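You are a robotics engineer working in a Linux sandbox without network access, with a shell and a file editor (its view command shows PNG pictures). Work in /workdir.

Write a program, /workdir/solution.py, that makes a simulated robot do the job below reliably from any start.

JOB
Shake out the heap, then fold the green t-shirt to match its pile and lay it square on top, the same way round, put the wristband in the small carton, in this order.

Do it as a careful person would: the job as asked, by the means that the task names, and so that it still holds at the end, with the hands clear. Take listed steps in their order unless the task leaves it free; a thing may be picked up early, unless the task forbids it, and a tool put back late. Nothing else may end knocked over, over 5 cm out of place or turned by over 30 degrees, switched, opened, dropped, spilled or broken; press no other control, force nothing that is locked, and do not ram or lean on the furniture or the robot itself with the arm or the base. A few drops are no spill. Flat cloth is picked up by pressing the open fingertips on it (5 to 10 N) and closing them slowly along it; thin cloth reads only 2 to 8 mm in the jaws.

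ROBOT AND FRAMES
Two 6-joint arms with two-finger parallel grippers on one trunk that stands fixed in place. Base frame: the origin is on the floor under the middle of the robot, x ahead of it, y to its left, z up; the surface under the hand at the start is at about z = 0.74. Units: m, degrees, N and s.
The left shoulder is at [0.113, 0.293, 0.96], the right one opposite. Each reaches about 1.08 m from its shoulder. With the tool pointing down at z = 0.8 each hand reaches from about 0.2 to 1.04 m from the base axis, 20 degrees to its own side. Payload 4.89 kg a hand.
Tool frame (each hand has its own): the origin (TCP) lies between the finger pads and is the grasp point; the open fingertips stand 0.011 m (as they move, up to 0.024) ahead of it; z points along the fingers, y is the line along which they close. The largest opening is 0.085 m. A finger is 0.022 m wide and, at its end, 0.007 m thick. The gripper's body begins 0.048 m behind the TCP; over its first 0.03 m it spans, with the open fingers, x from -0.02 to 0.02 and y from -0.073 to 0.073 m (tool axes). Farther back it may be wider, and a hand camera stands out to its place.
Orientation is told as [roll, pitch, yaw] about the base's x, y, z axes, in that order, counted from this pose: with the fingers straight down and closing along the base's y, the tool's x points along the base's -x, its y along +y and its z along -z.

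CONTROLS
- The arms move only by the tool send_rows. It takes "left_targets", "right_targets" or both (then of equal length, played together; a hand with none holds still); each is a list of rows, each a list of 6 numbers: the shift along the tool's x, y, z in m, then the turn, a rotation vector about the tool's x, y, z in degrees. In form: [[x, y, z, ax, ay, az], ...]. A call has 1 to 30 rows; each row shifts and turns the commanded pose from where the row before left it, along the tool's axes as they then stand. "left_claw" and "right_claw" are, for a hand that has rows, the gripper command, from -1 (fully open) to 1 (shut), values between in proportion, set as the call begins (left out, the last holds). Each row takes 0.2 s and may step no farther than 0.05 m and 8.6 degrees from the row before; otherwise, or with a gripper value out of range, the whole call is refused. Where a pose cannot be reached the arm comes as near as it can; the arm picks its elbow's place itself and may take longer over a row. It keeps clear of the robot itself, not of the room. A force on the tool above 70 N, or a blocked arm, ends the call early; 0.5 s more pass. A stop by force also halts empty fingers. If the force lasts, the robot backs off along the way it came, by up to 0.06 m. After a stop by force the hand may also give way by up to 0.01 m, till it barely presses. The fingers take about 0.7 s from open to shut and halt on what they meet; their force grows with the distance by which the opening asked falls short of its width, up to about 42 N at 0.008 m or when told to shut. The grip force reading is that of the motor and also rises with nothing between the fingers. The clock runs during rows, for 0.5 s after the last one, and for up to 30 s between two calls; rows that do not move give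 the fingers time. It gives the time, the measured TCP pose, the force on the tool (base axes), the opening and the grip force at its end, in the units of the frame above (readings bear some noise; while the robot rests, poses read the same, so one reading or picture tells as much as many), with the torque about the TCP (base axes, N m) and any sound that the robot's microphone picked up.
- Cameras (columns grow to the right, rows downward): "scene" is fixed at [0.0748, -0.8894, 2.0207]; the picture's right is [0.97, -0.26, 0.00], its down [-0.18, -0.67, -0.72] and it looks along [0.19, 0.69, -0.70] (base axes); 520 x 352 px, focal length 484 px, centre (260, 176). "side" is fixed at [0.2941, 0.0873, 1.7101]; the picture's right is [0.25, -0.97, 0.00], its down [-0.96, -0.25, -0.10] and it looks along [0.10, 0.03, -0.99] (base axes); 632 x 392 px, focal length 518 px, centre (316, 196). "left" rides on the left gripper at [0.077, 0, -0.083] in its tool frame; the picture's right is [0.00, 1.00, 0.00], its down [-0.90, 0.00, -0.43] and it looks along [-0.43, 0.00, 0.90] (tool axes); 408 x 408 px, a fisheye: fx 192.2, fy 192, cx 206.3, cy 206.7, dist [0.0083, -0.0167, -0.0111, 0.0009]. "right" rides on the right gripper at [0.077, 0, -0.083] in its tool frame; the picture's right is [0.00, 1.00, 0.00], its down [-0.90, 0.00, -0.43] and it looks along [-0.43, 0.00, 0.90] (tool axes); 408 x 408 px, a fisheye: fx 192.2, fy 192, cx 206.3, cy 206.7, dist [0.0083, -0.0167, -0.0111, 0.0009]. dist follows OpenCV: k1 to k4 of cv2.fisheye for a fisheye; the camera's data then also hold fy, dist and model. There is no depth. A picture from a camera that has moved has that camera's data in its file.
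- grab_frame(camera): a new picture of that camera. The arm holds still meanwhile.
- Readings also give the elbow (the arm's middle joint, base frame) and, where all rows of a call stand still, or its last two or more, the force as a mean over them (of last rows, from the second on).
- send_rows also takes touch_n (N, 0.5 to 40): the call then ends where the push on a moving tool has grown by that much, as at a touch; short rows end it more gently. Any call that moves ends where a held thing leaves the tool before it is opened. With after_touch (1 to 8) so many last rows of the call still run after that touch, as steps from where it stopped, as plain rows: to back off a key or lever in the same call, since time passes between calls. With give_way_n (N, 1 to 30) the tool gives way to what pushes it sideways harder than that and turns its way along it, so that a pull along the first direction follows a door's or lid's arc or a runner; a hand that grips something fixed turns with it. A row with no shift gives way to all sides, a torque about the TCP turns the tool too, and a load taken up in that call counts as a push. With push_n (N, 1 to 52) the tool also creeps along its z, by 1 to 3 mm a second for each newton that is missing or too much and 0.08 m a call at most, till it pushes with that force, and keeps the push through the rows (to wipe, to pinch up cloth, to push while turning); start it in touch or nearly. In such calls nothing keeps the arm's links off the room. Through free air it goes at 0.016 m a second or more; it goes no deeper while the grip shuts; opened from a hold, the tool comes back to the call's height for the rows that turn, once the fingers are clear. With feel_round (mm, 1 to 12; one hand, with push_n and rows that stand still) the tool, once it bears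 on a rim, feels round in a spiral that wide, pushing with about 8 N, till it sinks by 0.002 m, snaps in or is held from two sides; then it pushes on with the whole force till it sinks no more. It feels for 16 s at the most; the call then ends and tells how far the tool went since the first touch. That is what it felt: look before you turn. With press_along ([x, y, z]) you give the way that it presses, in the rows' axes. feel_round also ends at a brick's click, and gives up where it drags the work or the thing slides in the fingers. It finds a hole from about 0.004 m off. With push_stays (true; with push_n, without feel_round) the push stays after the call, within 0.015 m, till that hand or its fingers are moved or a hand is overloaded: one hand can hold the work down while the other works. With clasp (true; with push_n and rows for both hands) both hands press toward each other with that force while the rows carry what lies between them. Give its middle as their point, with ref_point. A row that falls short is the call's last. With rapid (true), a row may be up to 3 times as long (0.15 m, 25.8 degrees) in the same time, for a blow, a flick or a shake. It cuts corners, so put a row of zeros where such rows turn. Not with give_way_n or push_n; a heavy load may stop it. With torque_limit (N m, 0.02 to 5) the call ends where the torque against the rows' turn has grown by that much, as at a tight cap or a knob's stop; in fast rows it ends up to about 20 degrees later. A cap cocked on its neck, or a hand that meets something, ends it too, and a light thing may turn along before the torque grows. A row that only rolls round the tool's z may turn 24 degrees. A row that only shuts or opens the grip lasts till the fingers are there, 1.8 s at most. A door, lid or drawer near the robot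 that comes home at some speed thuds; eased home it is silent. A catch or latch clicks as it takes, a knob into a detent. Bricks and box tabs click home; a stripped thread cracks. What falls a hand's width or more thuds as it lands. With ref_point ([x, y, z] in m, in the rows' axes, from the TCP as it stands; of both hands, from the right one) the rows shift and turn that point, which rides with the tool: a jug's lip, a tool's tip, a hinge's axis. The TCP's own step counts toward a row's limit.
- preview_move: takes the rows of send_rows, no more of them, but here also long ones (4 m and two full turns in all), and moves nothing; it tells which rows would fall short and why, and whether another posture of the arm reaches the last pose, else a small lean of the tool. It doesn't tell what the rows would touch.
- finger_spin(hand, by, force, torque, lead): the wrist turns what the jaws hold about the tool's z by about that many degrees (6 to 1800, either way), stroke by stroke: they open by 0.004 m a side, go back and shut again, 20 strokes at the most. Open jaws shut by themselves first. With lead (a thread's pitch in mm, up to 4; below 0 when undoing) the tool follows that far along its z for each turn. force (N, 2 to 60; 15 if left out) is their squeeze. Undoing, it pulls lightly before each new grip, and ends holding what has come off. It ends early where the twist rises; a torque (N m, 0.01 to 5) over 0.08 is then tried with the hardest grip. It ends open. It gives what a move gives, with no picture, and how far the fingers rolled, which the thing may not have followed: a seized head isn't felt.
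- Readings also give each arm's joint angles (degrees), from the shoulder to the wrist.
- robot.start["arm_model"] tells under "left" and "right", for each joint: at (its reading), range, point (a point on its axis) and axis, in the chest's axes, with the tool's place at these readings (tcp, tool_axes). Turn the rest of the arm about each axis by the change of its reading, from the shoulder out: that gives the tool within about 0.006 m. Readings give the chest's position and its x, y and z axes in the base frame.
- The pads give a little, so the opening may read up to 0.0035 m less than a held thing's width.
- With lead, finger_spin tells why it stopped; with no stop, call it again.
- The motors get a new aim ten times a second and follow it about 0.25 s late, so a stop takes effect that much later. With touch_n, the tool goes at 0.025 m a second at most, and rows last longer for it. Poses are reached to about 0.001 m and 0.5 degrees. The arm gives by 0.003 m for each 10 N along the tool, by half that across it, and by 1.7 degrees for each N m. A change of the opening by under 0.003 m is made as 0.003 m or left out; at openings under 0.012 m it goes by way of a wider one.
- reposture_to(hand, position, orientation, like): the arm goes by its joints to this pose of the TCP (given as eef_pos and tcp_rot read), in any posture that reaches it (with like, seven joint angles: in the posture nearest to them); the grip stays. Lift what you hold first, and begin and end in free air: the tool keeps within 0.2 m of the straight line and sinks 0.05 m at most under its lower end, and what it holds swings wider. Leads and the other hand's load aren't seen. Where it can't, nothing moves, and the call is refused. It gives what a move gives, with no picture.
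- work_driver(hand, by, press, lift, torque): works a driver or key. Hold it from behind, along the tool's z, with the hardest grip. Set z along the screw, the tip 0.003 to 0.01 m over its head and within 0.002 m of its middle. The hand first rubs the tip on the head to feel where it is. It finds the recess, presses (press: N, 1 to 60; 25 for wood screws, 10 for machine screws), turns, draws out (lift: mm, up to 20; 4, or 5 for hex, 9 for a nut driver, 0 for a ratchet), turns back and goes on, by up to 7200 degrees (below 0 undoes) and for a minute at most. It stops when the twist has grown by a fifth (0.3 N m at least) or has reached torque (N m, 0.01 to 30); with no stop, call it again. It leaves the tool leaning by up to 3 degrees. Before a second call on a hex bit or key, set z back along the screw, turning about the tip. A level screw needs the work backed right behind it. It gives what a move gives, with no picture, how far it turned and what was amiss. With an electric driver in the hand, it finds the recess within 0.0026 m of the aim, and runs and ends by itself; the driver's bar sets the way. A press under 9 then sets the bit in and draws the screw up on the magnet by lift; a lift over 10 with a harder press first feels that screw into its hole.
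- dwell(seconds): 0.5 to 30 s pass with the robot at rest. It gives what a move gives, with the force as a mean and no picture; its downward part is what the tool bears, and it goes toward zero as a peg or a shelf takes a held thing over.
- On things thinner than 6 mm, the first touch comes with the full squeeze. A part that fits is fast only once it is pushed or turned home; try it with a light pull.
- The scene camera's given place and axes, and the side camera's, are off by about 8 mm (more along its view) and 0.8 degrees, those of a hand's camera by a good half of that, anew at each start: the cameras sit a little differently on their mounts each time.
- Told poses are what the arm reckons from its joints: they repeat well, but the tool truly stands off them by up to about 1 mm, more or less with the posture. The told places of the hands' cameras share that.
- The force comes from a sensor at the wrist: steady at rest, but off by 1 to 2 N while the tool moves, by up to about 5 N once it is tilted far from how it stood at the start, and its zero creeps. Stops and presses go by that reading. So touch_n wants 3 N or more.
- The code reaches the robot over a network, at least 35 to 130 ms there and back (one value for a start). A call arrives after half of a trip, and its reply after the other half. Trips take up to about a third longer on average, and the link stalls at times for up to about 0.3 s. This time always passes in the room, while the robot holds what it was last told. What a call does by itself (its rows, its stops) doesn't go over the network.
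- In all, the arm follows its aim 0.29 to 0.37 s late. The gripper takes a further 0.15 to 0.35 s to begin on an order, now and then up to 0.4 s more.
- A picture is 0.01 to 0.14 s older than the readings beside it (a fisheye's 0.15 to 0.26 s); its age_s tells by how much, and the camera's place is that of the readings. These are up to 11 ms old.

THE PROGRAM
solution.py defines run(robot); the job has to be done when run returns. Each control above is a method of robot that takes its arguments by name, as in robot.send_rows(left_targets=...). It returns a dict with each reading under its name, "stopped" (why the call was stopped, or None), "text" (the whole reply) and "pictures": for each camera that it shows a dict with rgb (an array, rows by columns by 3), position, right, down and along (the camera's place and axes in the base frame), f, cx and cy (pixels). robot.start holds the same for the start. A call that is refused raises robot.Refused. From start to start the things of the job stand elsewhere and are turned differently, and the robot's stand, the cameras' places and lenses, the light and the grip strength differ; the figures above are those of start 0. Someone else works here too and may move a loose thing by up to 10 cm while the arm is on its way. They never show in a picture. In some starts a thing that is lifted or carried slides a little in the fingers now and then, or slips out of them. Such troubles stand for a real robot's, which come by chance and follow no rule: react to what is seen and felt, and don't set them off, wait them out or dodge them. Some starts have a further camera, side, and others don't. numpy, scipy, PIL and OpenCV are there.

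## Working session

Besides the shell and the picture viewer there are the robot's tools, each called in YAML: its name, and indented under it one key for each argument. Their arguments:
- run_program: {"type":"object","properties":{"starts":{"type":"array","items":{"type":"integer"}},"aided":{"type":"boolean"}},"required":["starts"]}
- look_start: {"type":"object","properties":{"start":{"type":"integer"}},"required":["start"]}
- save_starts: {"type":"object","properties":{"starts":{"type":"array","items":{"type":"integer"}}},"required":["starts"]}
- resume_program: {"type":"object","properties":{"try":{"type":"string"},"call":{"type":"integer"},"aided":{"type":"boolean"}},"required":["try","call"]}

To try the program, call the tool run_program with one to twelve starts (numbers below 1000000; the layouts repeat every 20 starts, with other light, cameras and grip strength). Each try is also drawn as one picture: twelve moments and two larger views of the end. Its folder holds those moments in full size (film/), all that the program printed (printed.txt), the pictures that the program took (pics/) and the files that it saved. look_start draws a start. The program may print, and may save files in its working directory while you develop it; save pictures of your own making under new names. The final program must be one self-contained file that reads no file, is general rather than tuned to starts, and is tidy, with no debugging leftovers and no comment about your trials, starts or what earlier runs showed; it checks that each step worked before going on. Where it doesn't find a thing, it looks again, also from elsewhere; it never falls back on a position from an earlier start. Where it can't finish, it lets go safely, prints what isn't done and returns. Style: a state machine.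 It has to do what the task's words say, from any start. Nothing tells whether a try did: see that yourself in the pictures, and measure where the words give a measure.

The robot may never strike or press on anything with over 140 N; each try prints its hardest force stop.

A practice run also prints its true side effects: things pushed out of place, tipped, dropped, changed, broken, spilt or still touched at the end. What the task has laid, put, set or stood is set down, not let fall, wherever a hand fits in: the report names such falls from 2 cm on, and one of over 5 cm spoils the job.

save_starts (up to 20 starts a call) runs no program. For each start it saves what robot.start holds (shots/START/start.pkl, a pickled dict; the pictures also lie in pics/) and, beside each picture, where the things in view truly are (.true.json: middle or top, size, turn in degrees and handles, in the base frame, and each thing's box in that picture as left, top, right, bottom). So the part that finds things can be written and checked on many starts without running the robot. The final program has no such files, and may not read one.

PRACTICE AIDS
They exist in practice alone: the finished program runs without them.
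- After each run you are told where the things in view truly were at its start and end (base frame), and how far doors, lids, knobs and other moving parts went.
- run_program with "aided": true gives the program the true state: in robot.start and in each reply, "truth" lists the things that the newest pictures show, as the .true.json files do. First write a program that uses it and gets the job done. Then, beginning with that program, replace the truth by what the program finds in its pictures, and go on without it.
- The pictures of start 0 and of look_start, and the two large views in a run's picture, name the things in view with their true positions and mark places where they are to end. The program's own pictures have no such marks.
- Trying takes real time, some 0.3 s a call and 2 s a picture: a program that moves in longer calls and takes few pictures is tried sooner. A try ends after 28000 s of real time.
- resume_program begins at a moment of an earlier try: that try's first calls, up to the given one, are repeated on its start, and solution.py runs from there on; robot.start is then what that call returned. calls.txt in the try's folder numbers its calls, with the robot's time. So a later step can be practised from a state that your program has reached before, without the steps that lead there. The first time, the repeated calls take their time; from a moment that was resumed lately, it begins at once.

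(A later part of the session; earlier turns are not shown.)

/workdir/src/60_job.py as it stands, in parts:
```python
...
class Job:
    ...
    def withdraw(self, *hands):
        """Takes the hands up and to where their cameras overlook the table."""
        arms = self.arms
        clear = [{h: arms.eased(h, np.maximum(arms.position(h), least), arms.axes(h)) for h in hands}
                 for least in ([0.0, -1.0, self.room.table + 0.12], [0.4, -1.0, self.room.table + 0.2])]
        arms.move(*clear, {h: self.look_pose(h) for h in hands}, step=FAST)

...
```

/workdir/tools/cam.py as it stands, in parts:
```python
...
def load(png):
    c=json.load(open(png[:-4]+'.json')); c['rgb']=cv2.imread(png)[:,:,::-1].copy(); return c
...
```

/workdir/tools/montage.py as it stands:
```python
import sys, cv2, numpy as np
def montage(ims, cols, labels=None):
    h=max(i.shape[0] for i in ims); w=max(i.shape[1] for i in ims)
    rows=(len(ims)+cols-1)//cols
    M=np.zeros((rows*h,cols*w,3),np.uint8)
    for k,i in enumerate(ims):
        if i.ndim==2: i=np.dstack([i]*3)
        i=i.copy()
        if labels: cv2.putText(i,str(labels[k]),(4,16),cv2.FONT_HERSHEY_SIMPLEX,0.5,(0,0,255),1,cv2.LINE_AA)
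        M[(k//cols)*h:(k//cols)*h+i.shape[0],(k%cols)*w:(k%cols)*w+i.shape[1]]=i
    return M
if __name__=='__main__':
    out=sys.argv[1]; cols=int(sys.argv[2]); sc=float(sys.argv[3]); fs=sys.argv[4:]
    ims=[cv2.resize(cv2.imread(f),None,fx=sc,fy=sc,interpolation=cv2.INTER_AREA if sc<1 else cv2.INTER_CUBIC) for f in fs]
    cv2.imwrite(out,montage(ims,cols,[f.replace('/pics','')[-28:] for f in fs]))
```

View /workdir/tmp/m2.png

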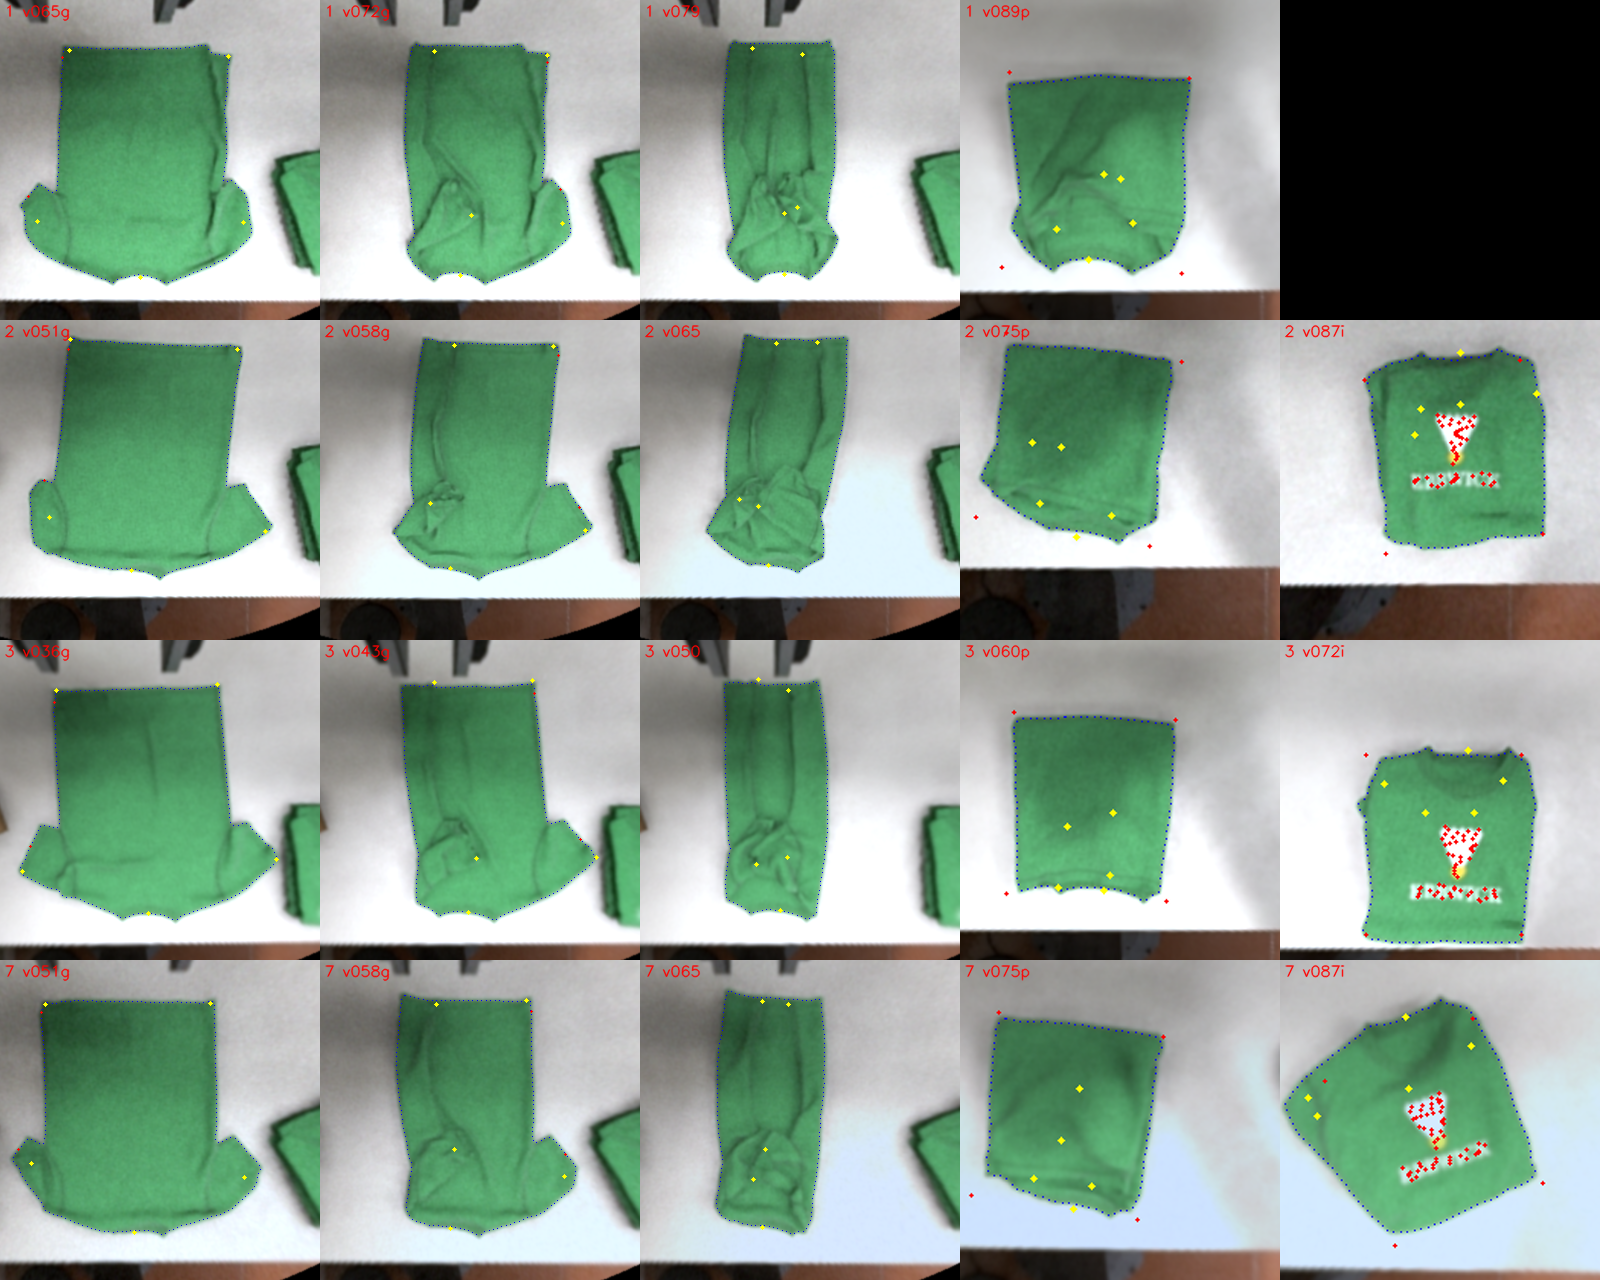

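View /workdir/tmp/m.png

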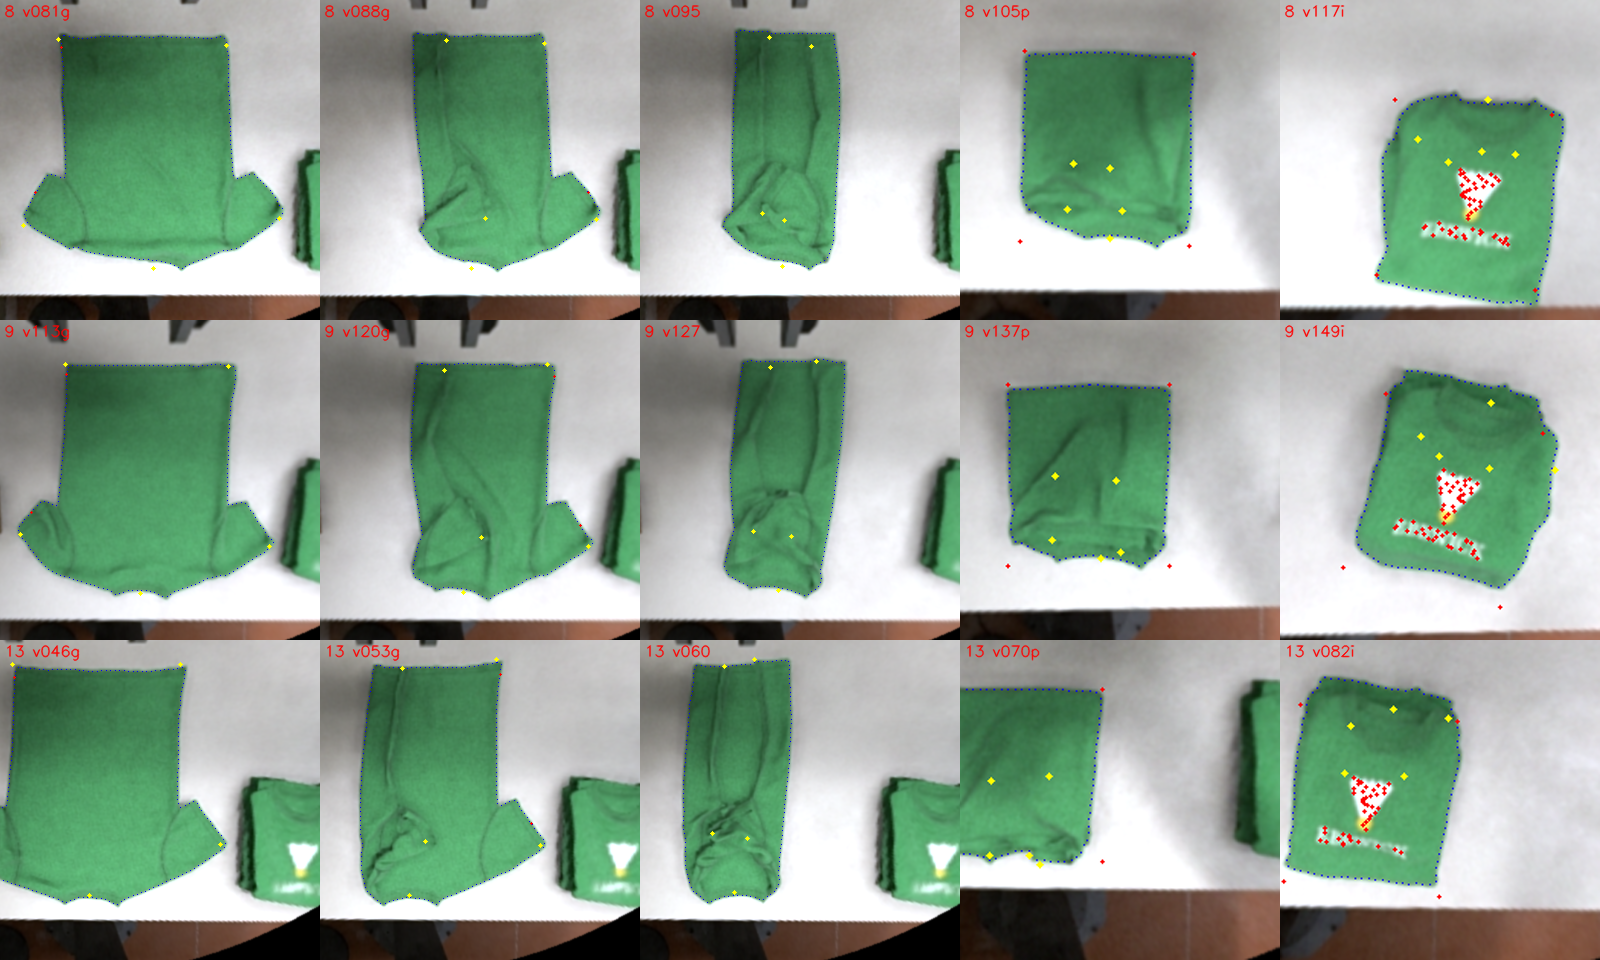

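```bash
cd /workdir && cat tools/vis.py; cat runs/011_start3/pics/065_left.json | head -50 | tr -d '\n ' ; echo; python - <<'E'
import cv2,numpy as np,glob,json,os
for s in (1,2,3,7,8,9,13):
    fs=sorted(glob.glob(f'runs/011_start{s}/pics/*_left.png'))
    for a,b in zip(fs,fs[1:]):
        if int(os.path.basename(b)[:3])-int(os.path.basename(a)[:3])==1:
            A,B=[cv2.imread(f,0).astype('f4')[200:380,100:300] for f in (a,b)]
            ja,jb=[json.load(open(f[:-3]+'json')) for f in (a,b)]
            print(s,os.path.basename(a),np.round(cv2.phaseCorrelate(A,B,cv2.createHanningWindow(A.shape[::-1],cv2.CV_32F))[0],2),np.round(np.subtract(ja['position'],jb['position']),4),ja.get('age_s'))
E
grep -h -B1 -A3 'pile \[' runs/011_start{3,7,9}/log.txt | grep -v truth | cut -c1-220 | head -40
```

```text
import sys,glob,time; sys.path.insert(0,'/workdir/tools')
from cam import load
from montage import montage
for f in ('10_base','30_vision','40_shirt','50_things'): exec(open(f'/workdir/src/{f}.py').read())
def bgr(v): return np.clip(v.colour[:,:,::-1]*200,0,255).astype('u1').copy()
def dots(im,pts,col=(0,0,255),r=1):
    for p in np.atleast_2d(to_cell(pts)): cv2.circle(im,(int(round(p[0])),int(round(p[1]))),r,col,-1)
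def crop(im,x0=0.22,x1=0.95,y0=-0.42,y1=0.32):
    return im[int((X_FAR-x1)/CELL):int((X_FAR-x0)/CELL),int((Y_LEFT-y1)/CELL):int((Y_LEFT-y0)/CELL)].copy()
{"position":[0.4813,-0.0089,1.2311],"right":[0.0007,1.0,0.0002],"down":[0.9033,-0.0007,0.429],"along":[0.429,-0.0002,-0.9033],"f":192.2,"cx":206.3,"cy":206.7,"fy":192.0,"dist":[0.0083,-0.0167,-0.0111,0.0009],"model":"fisheye","age_s":0.208}
1 103_left.png [-0.04  0.  ] [ 0.0001  0.     -0.0001] 0.239
2 085_left.png [-0.09  0.02] [ 0.0001  0.0002 -0.0001] 0.23
2 113_left.png [0.02 0.  ] [0.0001 0.0004 0.    ] 0.236
2 131_left.png [0.07 0.52] [ 0.     -0.0002 -0.0002] 0.24
2 149_left.png [0.05 0.24] [-0.0005  0.      0.    ] 0.226
2 169_left.png [ 0.03 -0.  ] [0. 0. 0.] 0.222
2 187_left.png [0.02 0.46] [-0.0005 -0.0002  0.0001] 0.244
2 204_left.png [ 0.   -0.02] [0. 0. 0.] 0.229
2 217_left.png [-0.08  0.93] [-0.0005  0.     -0.0002] 0.238
2 234_left.png [0.05 0.32] [-0.0003 -0.0002  0.    ] 0.246
3 065_left.png [-0.05 -0.03] [0.     0.0001 0.    ] 0.208
3 095_left.png [ 0.01 -0.01] [ 0.      0.0003 -0.0001] 0.219
3 113_left.png [0.02 0.09] [-0.0002  0.     -0.0002] 0.217
3 134_left.png [0.06 0.09] [-0.0001  0.0001 -0.0002] 0.227
3 155_left.png [-0.16  0.05] [-0.0001 -0.0001  0.0001] 0.214
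3 173_left.png [0.05 0.13] [-0.0002 -0.0001 -0.0002] 0.208
3 186_left.png [-0.02  0.08] [-0.0003 -0.0001  0.0001] 0.218
3 205_left.png [-0.03  0.41] [ 0.      0.     -0.0005] 0.221
3 225_left.png [-0.   -0.04] [0.     0.0001 0.    ] 0.222
7 085_left.png [-0.06 -0.  ] [0.     0.0001 0.0002] 0.189
8 123_left.png [ 0.03 -0.  ] [-0.0001 -0.0005  0.    ] 0.245
8 150_left.png [-0.03 -0.02] [0.0001 0.0001 0.0001] 0.237
8 162_left.png [-0.    0.02] [0. 0. 0.] 0.237
8 181_left.png [ 0.01 -0.02] [0.     0.     0.0001] 0.243
8 185_left.png [-0.03 -0.01] [-0.0002  0.0003 -0.0001] 0.229
8 203_left.png [-0.04 -0.01] [ 0.0001 -0.0002 -0.0002] 0.24
8 216_left.png [0.02 0.01] [ 0.0002 -0.0001 -0.0001] 0.254
8 234_left.png [-0.18 -0.02] [0.0001 0.0002 0.0002] 0.239
8 252_left.png [-0.03 -0.03] [ 0.     -0.0002  0.0001] 0.23
9 160_left.png [ 0.01 -0.  ] [0.     0.     0.0001] 0.202
13 079_left.png [-0.1  -0.03] [-0.0001  0.0002 -0.0001] 0.25
    #1 t2.6 r2 l [0.561, 0.01, 1.15] [0, 0, 0] w85.3 F[0, 0, -1] r [0.561, -0.448, 1.15] [0, 0, 0] w85.3 F[0, 0, 0] 
pile [ 0.393 -0.433] 0.0 [0.202 0.23 ] [([0.392, -0.433, 0.771], 0.0), ([0.401, -0.43, 0.75], -3.0)]
    #4 t5.0 r5 r [0.56, -0.28, 1.15] [0, 0, 0] w85.3 F[0, 0, 0] 
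    #6 t6.8 r8 r [0.71, -0.209, 0.794] [0, 0, 0] w0.0 F[0, 0, 0] 
    #7 t9.9 r10 r [0.71, -0.21, 0.764] [0, 0, 0] w0.0 F[0, 0, 1] stopped in row 13 (right hand): the force on the tool changed by as much as was asked; the commanded pose now lies on the row's line, as far along as the t
--
== stack t 117.7 calls 57
pile [ 0.392 -0.434] 0.0 [0.204 0.236] [([0.392, -0.433, 0.771], 0.0), ([0.401, -0.43, 0.75], -3.0)]
    #59 t120.4 r707 l [0.509, 0.271, 1.098] [0, 0, 0] w19.7 F[1, 0, -2] r [0.491, -0.059, 1.099] [0, 0, 0] w19.7 F[0, 0, 0] 
--
    #1 t2.9 r1 l [0.56, 0.011, 1.151] [0, 0, 0] w85.2 F[0, 0, 0] r [0.56, -0.45, 1.15] [0, 0, 0] w85.2 F[0, 0, -1] 
pile [ 0.439 -0.422] 22.7 [0.205 0.227] [([0.436, -0.425, 0.771], 26.0), ([0.443, -0.417, 0.75], 23.0)]
    #4 t4.5 r4 r [0.56, -0.28, 1.15] [0, 0, 0] w85.2 F[1, 0, -1] 
    #6 t7.1 r6 r [0.714, -0.178, 0.793] [0, 0, 0] w0.0 F[0, 0, -1] 
    #7 t10.2 r8 r [0.714, -0.178, 0.764] [0, 0, 0] w0.0 F[0, 0, 0] stopped in row 13 (right hand): the force on the tool changed by as much as was asked; the commanded pose now lies on the row's line, as far along as the
--
== stack t 152.5 calls 72
pile [ 0.435 -0.422] 23.2 [0.211 0.234] [([0.436, -0.425, 0.771], 26.0), ([0.443, -0.417, 0.75], 23.0)]
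    #74 t155.3 r975 l [0.516, 0.3, 1.098] [0, 0, 0] w20.1 F[0, 0, 0] r [0.491, -0.029, 1.099] [0, 0, 0] w20.1 F[0, 0, -1] 
--
    #1 t2.8 r3 l [0.56, 0.012, 1.15] [0, 0, 0] w85.2 F[0, 0, 0] r [0.56, -0.45, 1.15] [0, 0, 0] w85.2 F[0, 0, 0] 
pile [ 0.426 -0.434] -13.8 [0.203 0.226] [([0.427, -0.438, 0.771], -12.0), ([0.436, -0.44, 0.75], -15.0)]
    #4 t4.4 r6 r [0.56, -0.28, 1.149] [0, 0, 0] w85.2 F[0, 0, 1] 
    #6 t6.5 r9 r [0.719, -0.193, 0.793] [0, 0, 0] w0.0 F[-1, 0, 1] 
    #7 t9.6 r12 r [0.72, -0.193, 0.764] [0, 0, 0] w0.0 F[0, 0, 1] stopped in row 12 (right hand): the force on the tool changed by as much as was asked; the commanded pose now lies on the row's line, as far along as the 
--
== stack t 309.0 calls 134
pile [ 0.424 -0.433] -14.0 [0.213 0.236] [([0.427, -0.438, 0.771], -12.0), ([0.436, -0.44, 0.75], -15.0)]
    #136 t311.7 r1931 l [0.522, 0.285, 1.098] [0, 0, 0] w19.9 F[0, 0, 0] r [0.495, -0.042, 1.1] [0, 0, 0] w19.9 F[0, 0, 1] 
```

```bash
cd /workdir && cat > tmp/t17.py <<'E'
# results of the spreads of a run, with the hanging picture
import sys,glob,cv2,re,os
sys.path.insert(0,'/workdir/tools')
from montage import montage
run=sys.argv[1]; starts=sys.argv[2:]
dirs=[f'/workdir/runs/{run}_start{s}' for s in starts] or sorted(glob.glob(f'/workdir/runs/{run}_*'),key=lambda d:int(d.split('start')[1]))
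ims=[];lab=[]
for d in dirs:
    log=open(d+'/log.txt').read().split('\n')
    for i,l in enumerate(log):
        if l.startswith('span'):
            nx=[x for x in log[i:] if x.startswith('== assess')]
            if not nx: continue
            n=int(nx[0].split()[-1])+1
            f=d+'/v%03da.png'%n
            if not os.path.exists(f): continue
            im=cv2.imread(f)[80:400,100:420]
            ims.append(im); lab.append(d.split('start')[1]+' %d '%n+l[5:])
cv2.imwrite('/workdir/tmp/m.png',montage(ims,5,lab)); print(len(ims))
E
python tmp/t17.py 011
```

```text
21
```

View /workdir/tmp/m.png

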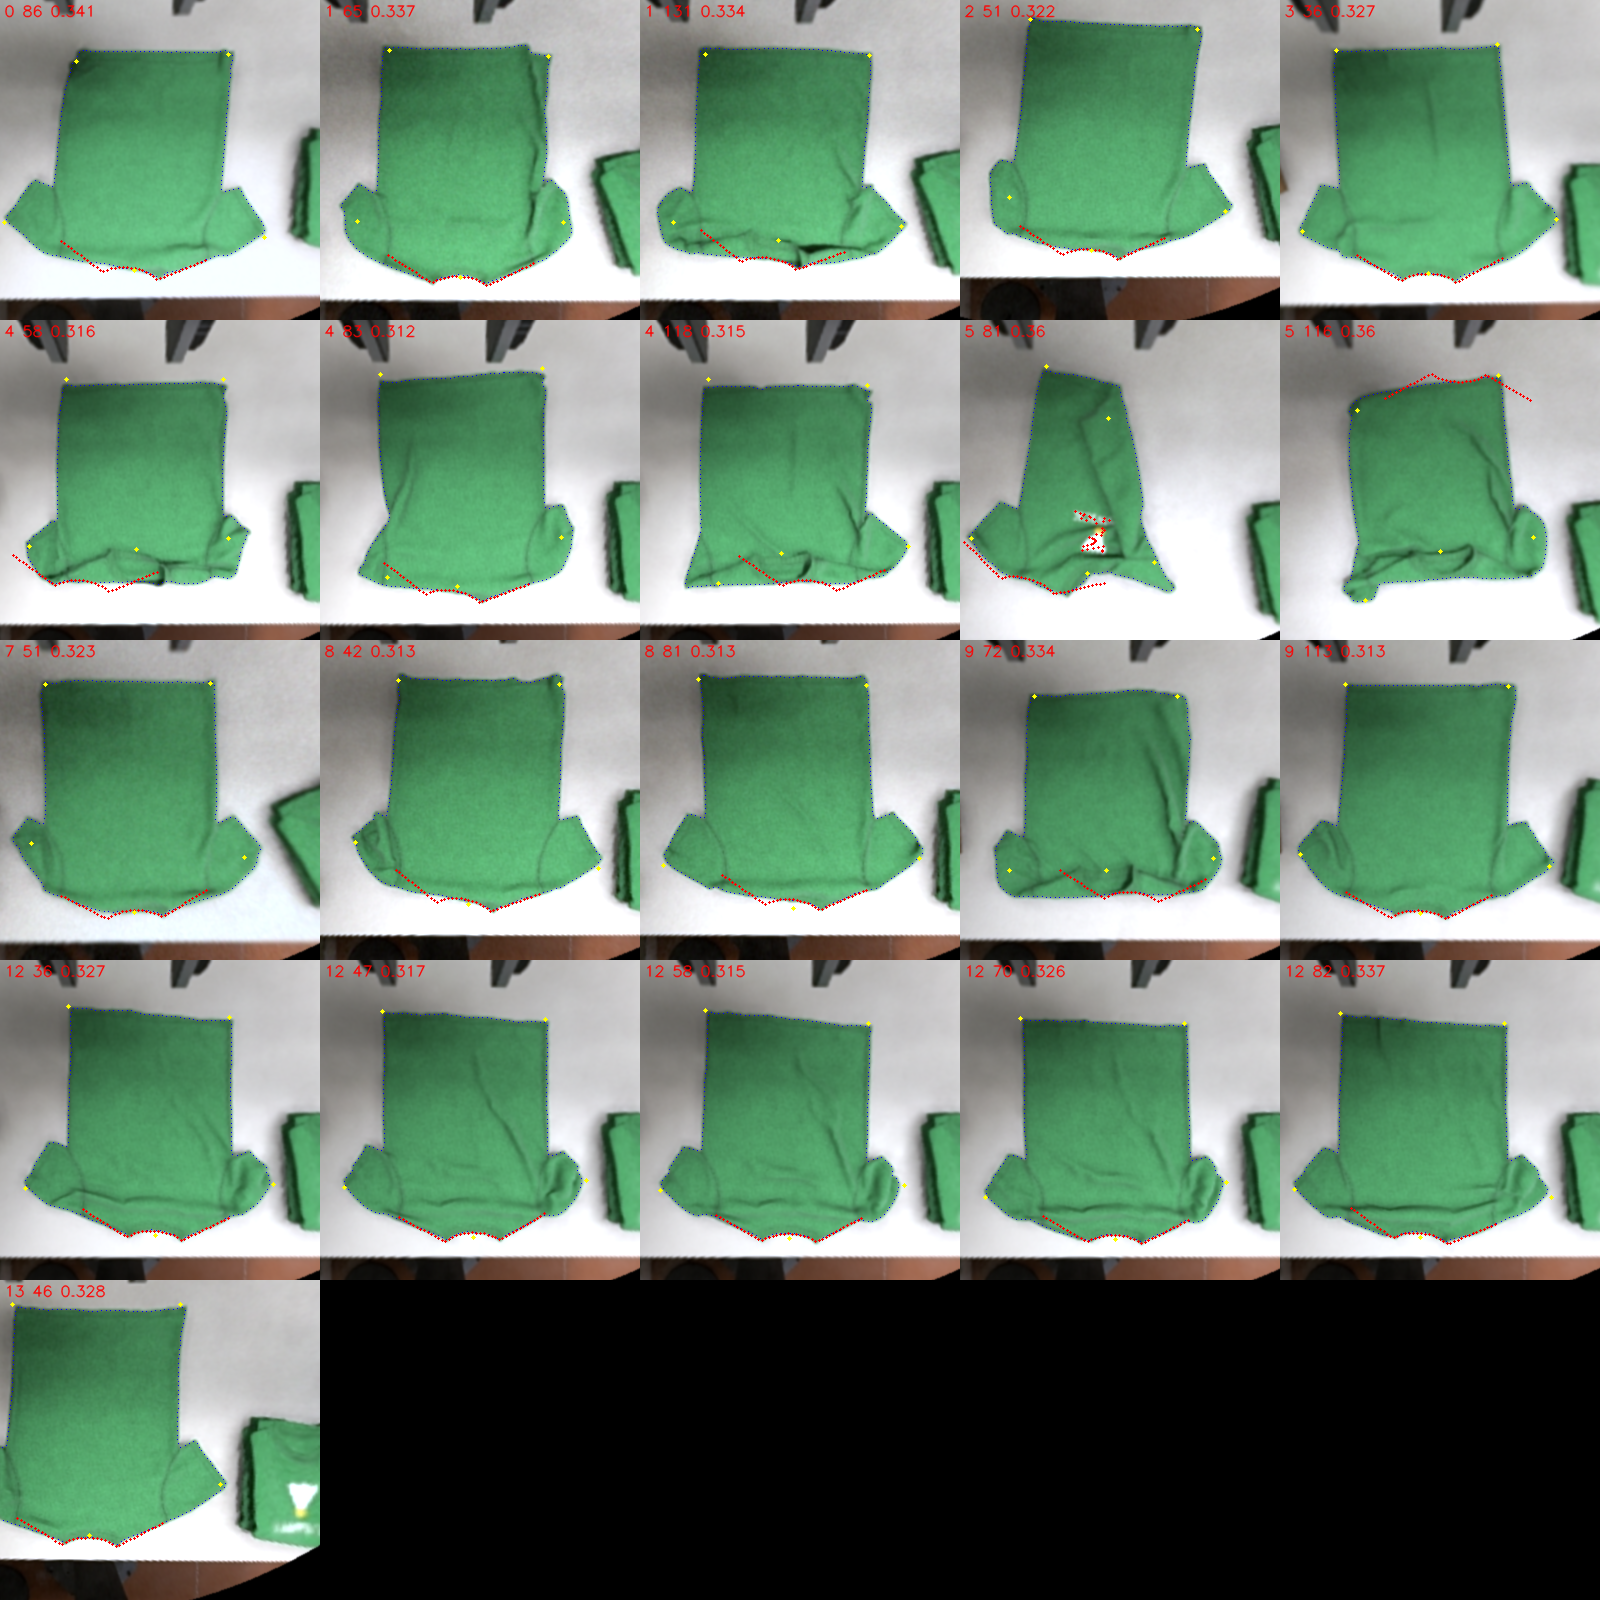

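```bash
cd /workdir && for s in 0 1 2 3 4 5 7 8 9 12 13 17; do echo "--- $s"; grep -e '^assess area' -e '^== \(spread\|shake\|fold_side\|pull\)' -e '^line' -e SETBACK runs/011_start$s/log.txt | sed -e 's/assess area//' -e 's/costs \[[^]]*\]//' -e 's/ t [0-9.]* calls//' | tr '\n' ' ' | sed 's/ 0\.\([0-9][0-9][0-9]\)  /\n&/g' | cut -c1-150 | head -12; echo; done
```

```text
--- 0

 0.028  3.71 [0.47  0.081] 241 face_up False == shake 9 line 0.455 == pull_apart 15 
 0.124  3.23 [ 0.432 -0.178] 18 face_up False == shake 24 line 0.481 == pull_apart 30 
 0.109  2.64 [0.594 0.138] -54 face_up False == shake 42 line 0.49 == pull_apart 48 
 0.122  2.64 [ 0.764 -0.26 ] 175 face_up False == shake 57 line 0.492 == pull_apart 63 
 0.101  2.25 [0.525 0.074] -32 face_up False == spread 73 
 0.160  2.64 [ 0.289 -0.019] -8 face_up False == shake 86 line 0.468 == pull_apart 92 
 0.105  3.2 [0.705 0.194] -98 face_up False == shake 100 

--- 1

 0.029  3.71 [0.469 0.09 ] 241 face_up False == shake 9 line 0.329 == shake 17 line 0.435 == pull_apart 23 
 0.105  3.08 [ 0.565 -0.249] 52 face_up False == shake 32 line 0.484 == pull_apart 38 
 0.112  1.25 [ 0.524 -0.227] 45 face_up True == spread 47 
 0.124  1.42 [ 0.49  -0.266] 88 face_up True == spread 53 
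 0.165  1.31 [ 0.272 -0.039] -3 face_up False == fold_side 65 == fold_side 72 SETBACK the t-shirt is not folded square 
 0.054  2.35 [ 0.267 -0.025] -3 face_up False == shake 91 line 0.352 == shake 99 line 0.449 == pull_apart 105 
 0.104  1.45 [ 0.53  -0.143] 26 face_up True == spread 113 
 0.133  1.79 [ 0.488 -0.272] 88 face_up True == spread 119 
 0.159  2.68 [ 0.309 -0.017] -9 face_up False == shake 131 

--- 2

 0.030  3.65 [0.516 0.083] 242 face_up False == shake 9 line 0.476 == pull_apart 15 
 0.130  2.79 [ 0.825 -0.266] 173 face_up False == shake 23 line 0.504 == pull_apart 29 
 0.109  1.45 [0.558 0.062] -36 face_up False == spread 39 
 0.168  2.01 [ 0.326 -0.02 ] -5 face_up False == fold_side 51 == fold_side 58 SETBACK the left hand can't reach [0.97 0.32 0.94] SETBACK the left hand

--- 3

 0.028  3.91 [0.503 0.052] 235 face_up False == shake 9 line 0.478 == pull_apart 15 
 0.114  1.12 [ 0.501 -0.238] 41 face_up False == spread 24 
 0.166  1.46 [ 0.277 -0.057] -1 face_up False == fold_side 36 == fold_side 43 SETBACK the left hand can't reach [0.99 0.35 0.94] SETBACK the left hand

--- 4

 0.028  3.66 [0.457 0.085] 241 face_up False == shake 9 line 0.43 == pull_apart 15 
 0.086  3.15 [ 0.499 -0.095] 13 face_up False == shake 25 line 0.491 == pull_apart 31 
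 0.114  1.57 [ 0.508 -0.239] 46 face_up True == spread 41 
 0.120  1.61 [ 0.496 -0.278] 90 face_up True == spread 47 
 0.142  3.23 [0.304 0.076] -7 face_up False == shake 58 line 0.502 == pull_apart 64 
 0.100  1.43 [0.569 0.118] -49 face_up False == spread 72 
 0.149  2.49 [ 0.284 -0.025] -9 face_up False == shake 83 line 0.457 == pull_apart 89 
 0.106  2.05 [ 0.562 -0.26 ] 51 face_up True == spread 101 
 0.120  1.9 [ 0.498 -0.282] 89 face_up True == spread 107 
 0.141  3.33 [ 0.304 -0.098] -5 face_up False == shake 118 line 0.407 == shake 126 

--- 5

 0.029  3.67 [0.412 0.081] 242 face_up False == shake 9 line 0.372 == shake 17 line 0.42 == pull_apart 23 
 0.089  2.72 [ 0.526 -0.234] 38 face_up False == shake 31 line 0.518 == pull_apart 37 
 0.122  1.52 [0.497 0.059] -37 face_up True == spread 47 
 0.102  3.33 [ 0.367 -0.261] 80 face_up False == shake 53 line 0.473 == pull_apart 59 
 0.094  2.27 [ 0.617 -0.249] 52 face_up False == spread 68 
 0.104  3.16 [0.308 0.106] -16 face_up True == shake 81 line 0.478 == pull_apart 87 
 0.100  1.55 [ 0.588 -0.293] 53 face_up True == spread 97 
 0.110  1.7 [ 0.492 -0.288] 96 face_up True == spread 103 
 0.133  3.08 [ 0.732 -0.116] 179 face_up False == shake 116 

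--- 7

 0.029  3.13 [ 0.403 -0.072] 40 face_up False == shake 9 line 0.384 == shake 17 SETBACK stopped in row 10 (right hand): the held thing left the tool; 
 0.045  2.79 [ 0.724 -0.217] 200 face_up False == shake 24 line 0.49 == pull_apart 30 
 0.108  2.34 [ 0.522 -0.217] 40 face_up False == spread 39 
 0.170  2.05 [ 0.285 -0.029] 2 face_up False == fold_side 51 == fold_side 58 

--- 8

 0.029  3.69 [0.476 0.082] 241 face_up False == shake 9 line 0.352 == shake 17 line 0.499 == pull_apart 23 
 0.105  1.26 [0.558 0.065] -39 face_up False == spread 31 
 0.162  2.51 [ 0.307 -0.046] -10 face_up False == shake 42 line 0.496 == pull_apart 48 
 0.097  3.07 [ 0.547 -0.16 ] 5 face_up False == shake 56 line 0.478 == pull_apart 62 
 0.111  1.21 [ 0.549 -0.24 ] 41 face_up False == spread 70 
 0.166  2.38 [ 0.306 -0.063] -6 face_up False == fold_side 81 == fold_side 88 SETBACK it slipped out of the fingers SETBACK the left hand can't reach 

--- 9

 0.029  2.96 [ 0.403 -0.067] 39 face_up False == shake 9 line 0.411 == pull_apart 15 
 0.068  2.88 [0.78  0.048] 187 face_up False == shake 24 line 0.471 == pull_apart 30 
 0.107  3.34 [0.679 0.199] -88 face_up False == shake 39 line 0.472 == pull_apart 45 
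 0.119  1.46 [ 0.522 -0.227] 46 face_up True == spread 54 
 0.129  1.62 [ 0.491 -0.285] 87 face_up True == spread 60 
 0.145  3.21 [ 0.32  -0.102] -4 face_up False == shake 72 line 0.444 == pull_apart 78 
 0.123  3.2 [0.777 0.043] 190 face_up False == shake 86 line 0.492 == pull_apart 92 
 0.103  1.59 [0.539 0.068] -39 face_up False == spread 102 
 0.165  1.91 [ 0.283 -0.036] -1 face_up False == fold_side 113 == fold_side 120 

--- 12

 0.028  3.91 [0.511 0.049] 234 face_up False == shake 9 line 0.467 == pull_apart 15 
 0.113  1.32 [ 0.525 -0.244] 50 face_up False == spread 24 
 0.155  1.43 [ 0.283 -0.068] -3 face_up False == spread 36 
 0.154  1.6 [ 0.279 -0.064] 2 face_up False == spread 47 
 0.153  1.64 [ 0.277 -0.057] -1 face_up False == spread 58 
 0.153  1.66 [ 0.274 -0.069] -2 face_up False == spread 70 
 0.156  1.5 [ 0.278 -0.04 ] -6 face_up False == spread 82 

--- 13

 0.029  3.76 [0.513 0.179] 241 face_up False == shake 9 line 0.328 == shake 17 line 0.486 == pull_apart 23 
 0.111  1.3 [0.57  0.177] -40 face_up False == spread 34 
 0.169  1.5 [0.309 0.062] -2 face_up False == fold_side 46 == fold_side 53 

--- 17

 0.029  3.25 [ 0.481 -0.011] 218 face_up False == shake 9 line 0.407 == shake 17 line 0.459 == pull_apart 23 
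 0.112  3.2 [ 0.794 -0.217] 183 face_up False == shake 32 line 0.451 == pull_apart 38 
 0.104  3.18 [0.787 0.044] 188 face_up False == shake 47 line 0.452 == pull_apart 53 
 0.134  3.0 [0.782 0.082] 190 face_up False == shake 62 line 0.5 == pull_apart 68 
 0.103  1.42 [0.524 0.098] -44 face_up True == spread 79 
 0.090  2.69 [0.53  0.017] 253 face_up False == shake 85 
```

```bash
cd /workdir && python tmp/t11.py 011 0 1 2 3 4 7 8 9 12 13; cat tmp/t11.py
```

```text
62
exec(open('/workdir/tools/vis.py').read())
import re,pickle,os,json
run=sys.argv[1]; ims=[];lab=[]
for d in sorted(glob.glob(f'runs/{run}_*'),key=lambda d:int(d.split('start')[1])):
    if len(sys.argv)>2 and d.split('start')[1] not in sys.argv[2:]: continue
    for f in sorted(glob.glob(d+'/v*a.png')):
        im=cv2.imread(f); ims.append(cv2.resize(im[:,60:-40],None,fx=0.55,fy=0.55,interpolation=cv2.INTER_AREA)); lab.append(d.split('start')[1]+' '+f.split('/')[-1][:-4])
cv2.imwrite('tmp/m.png',montage(ims,9,lab)); print(len(ims))
```

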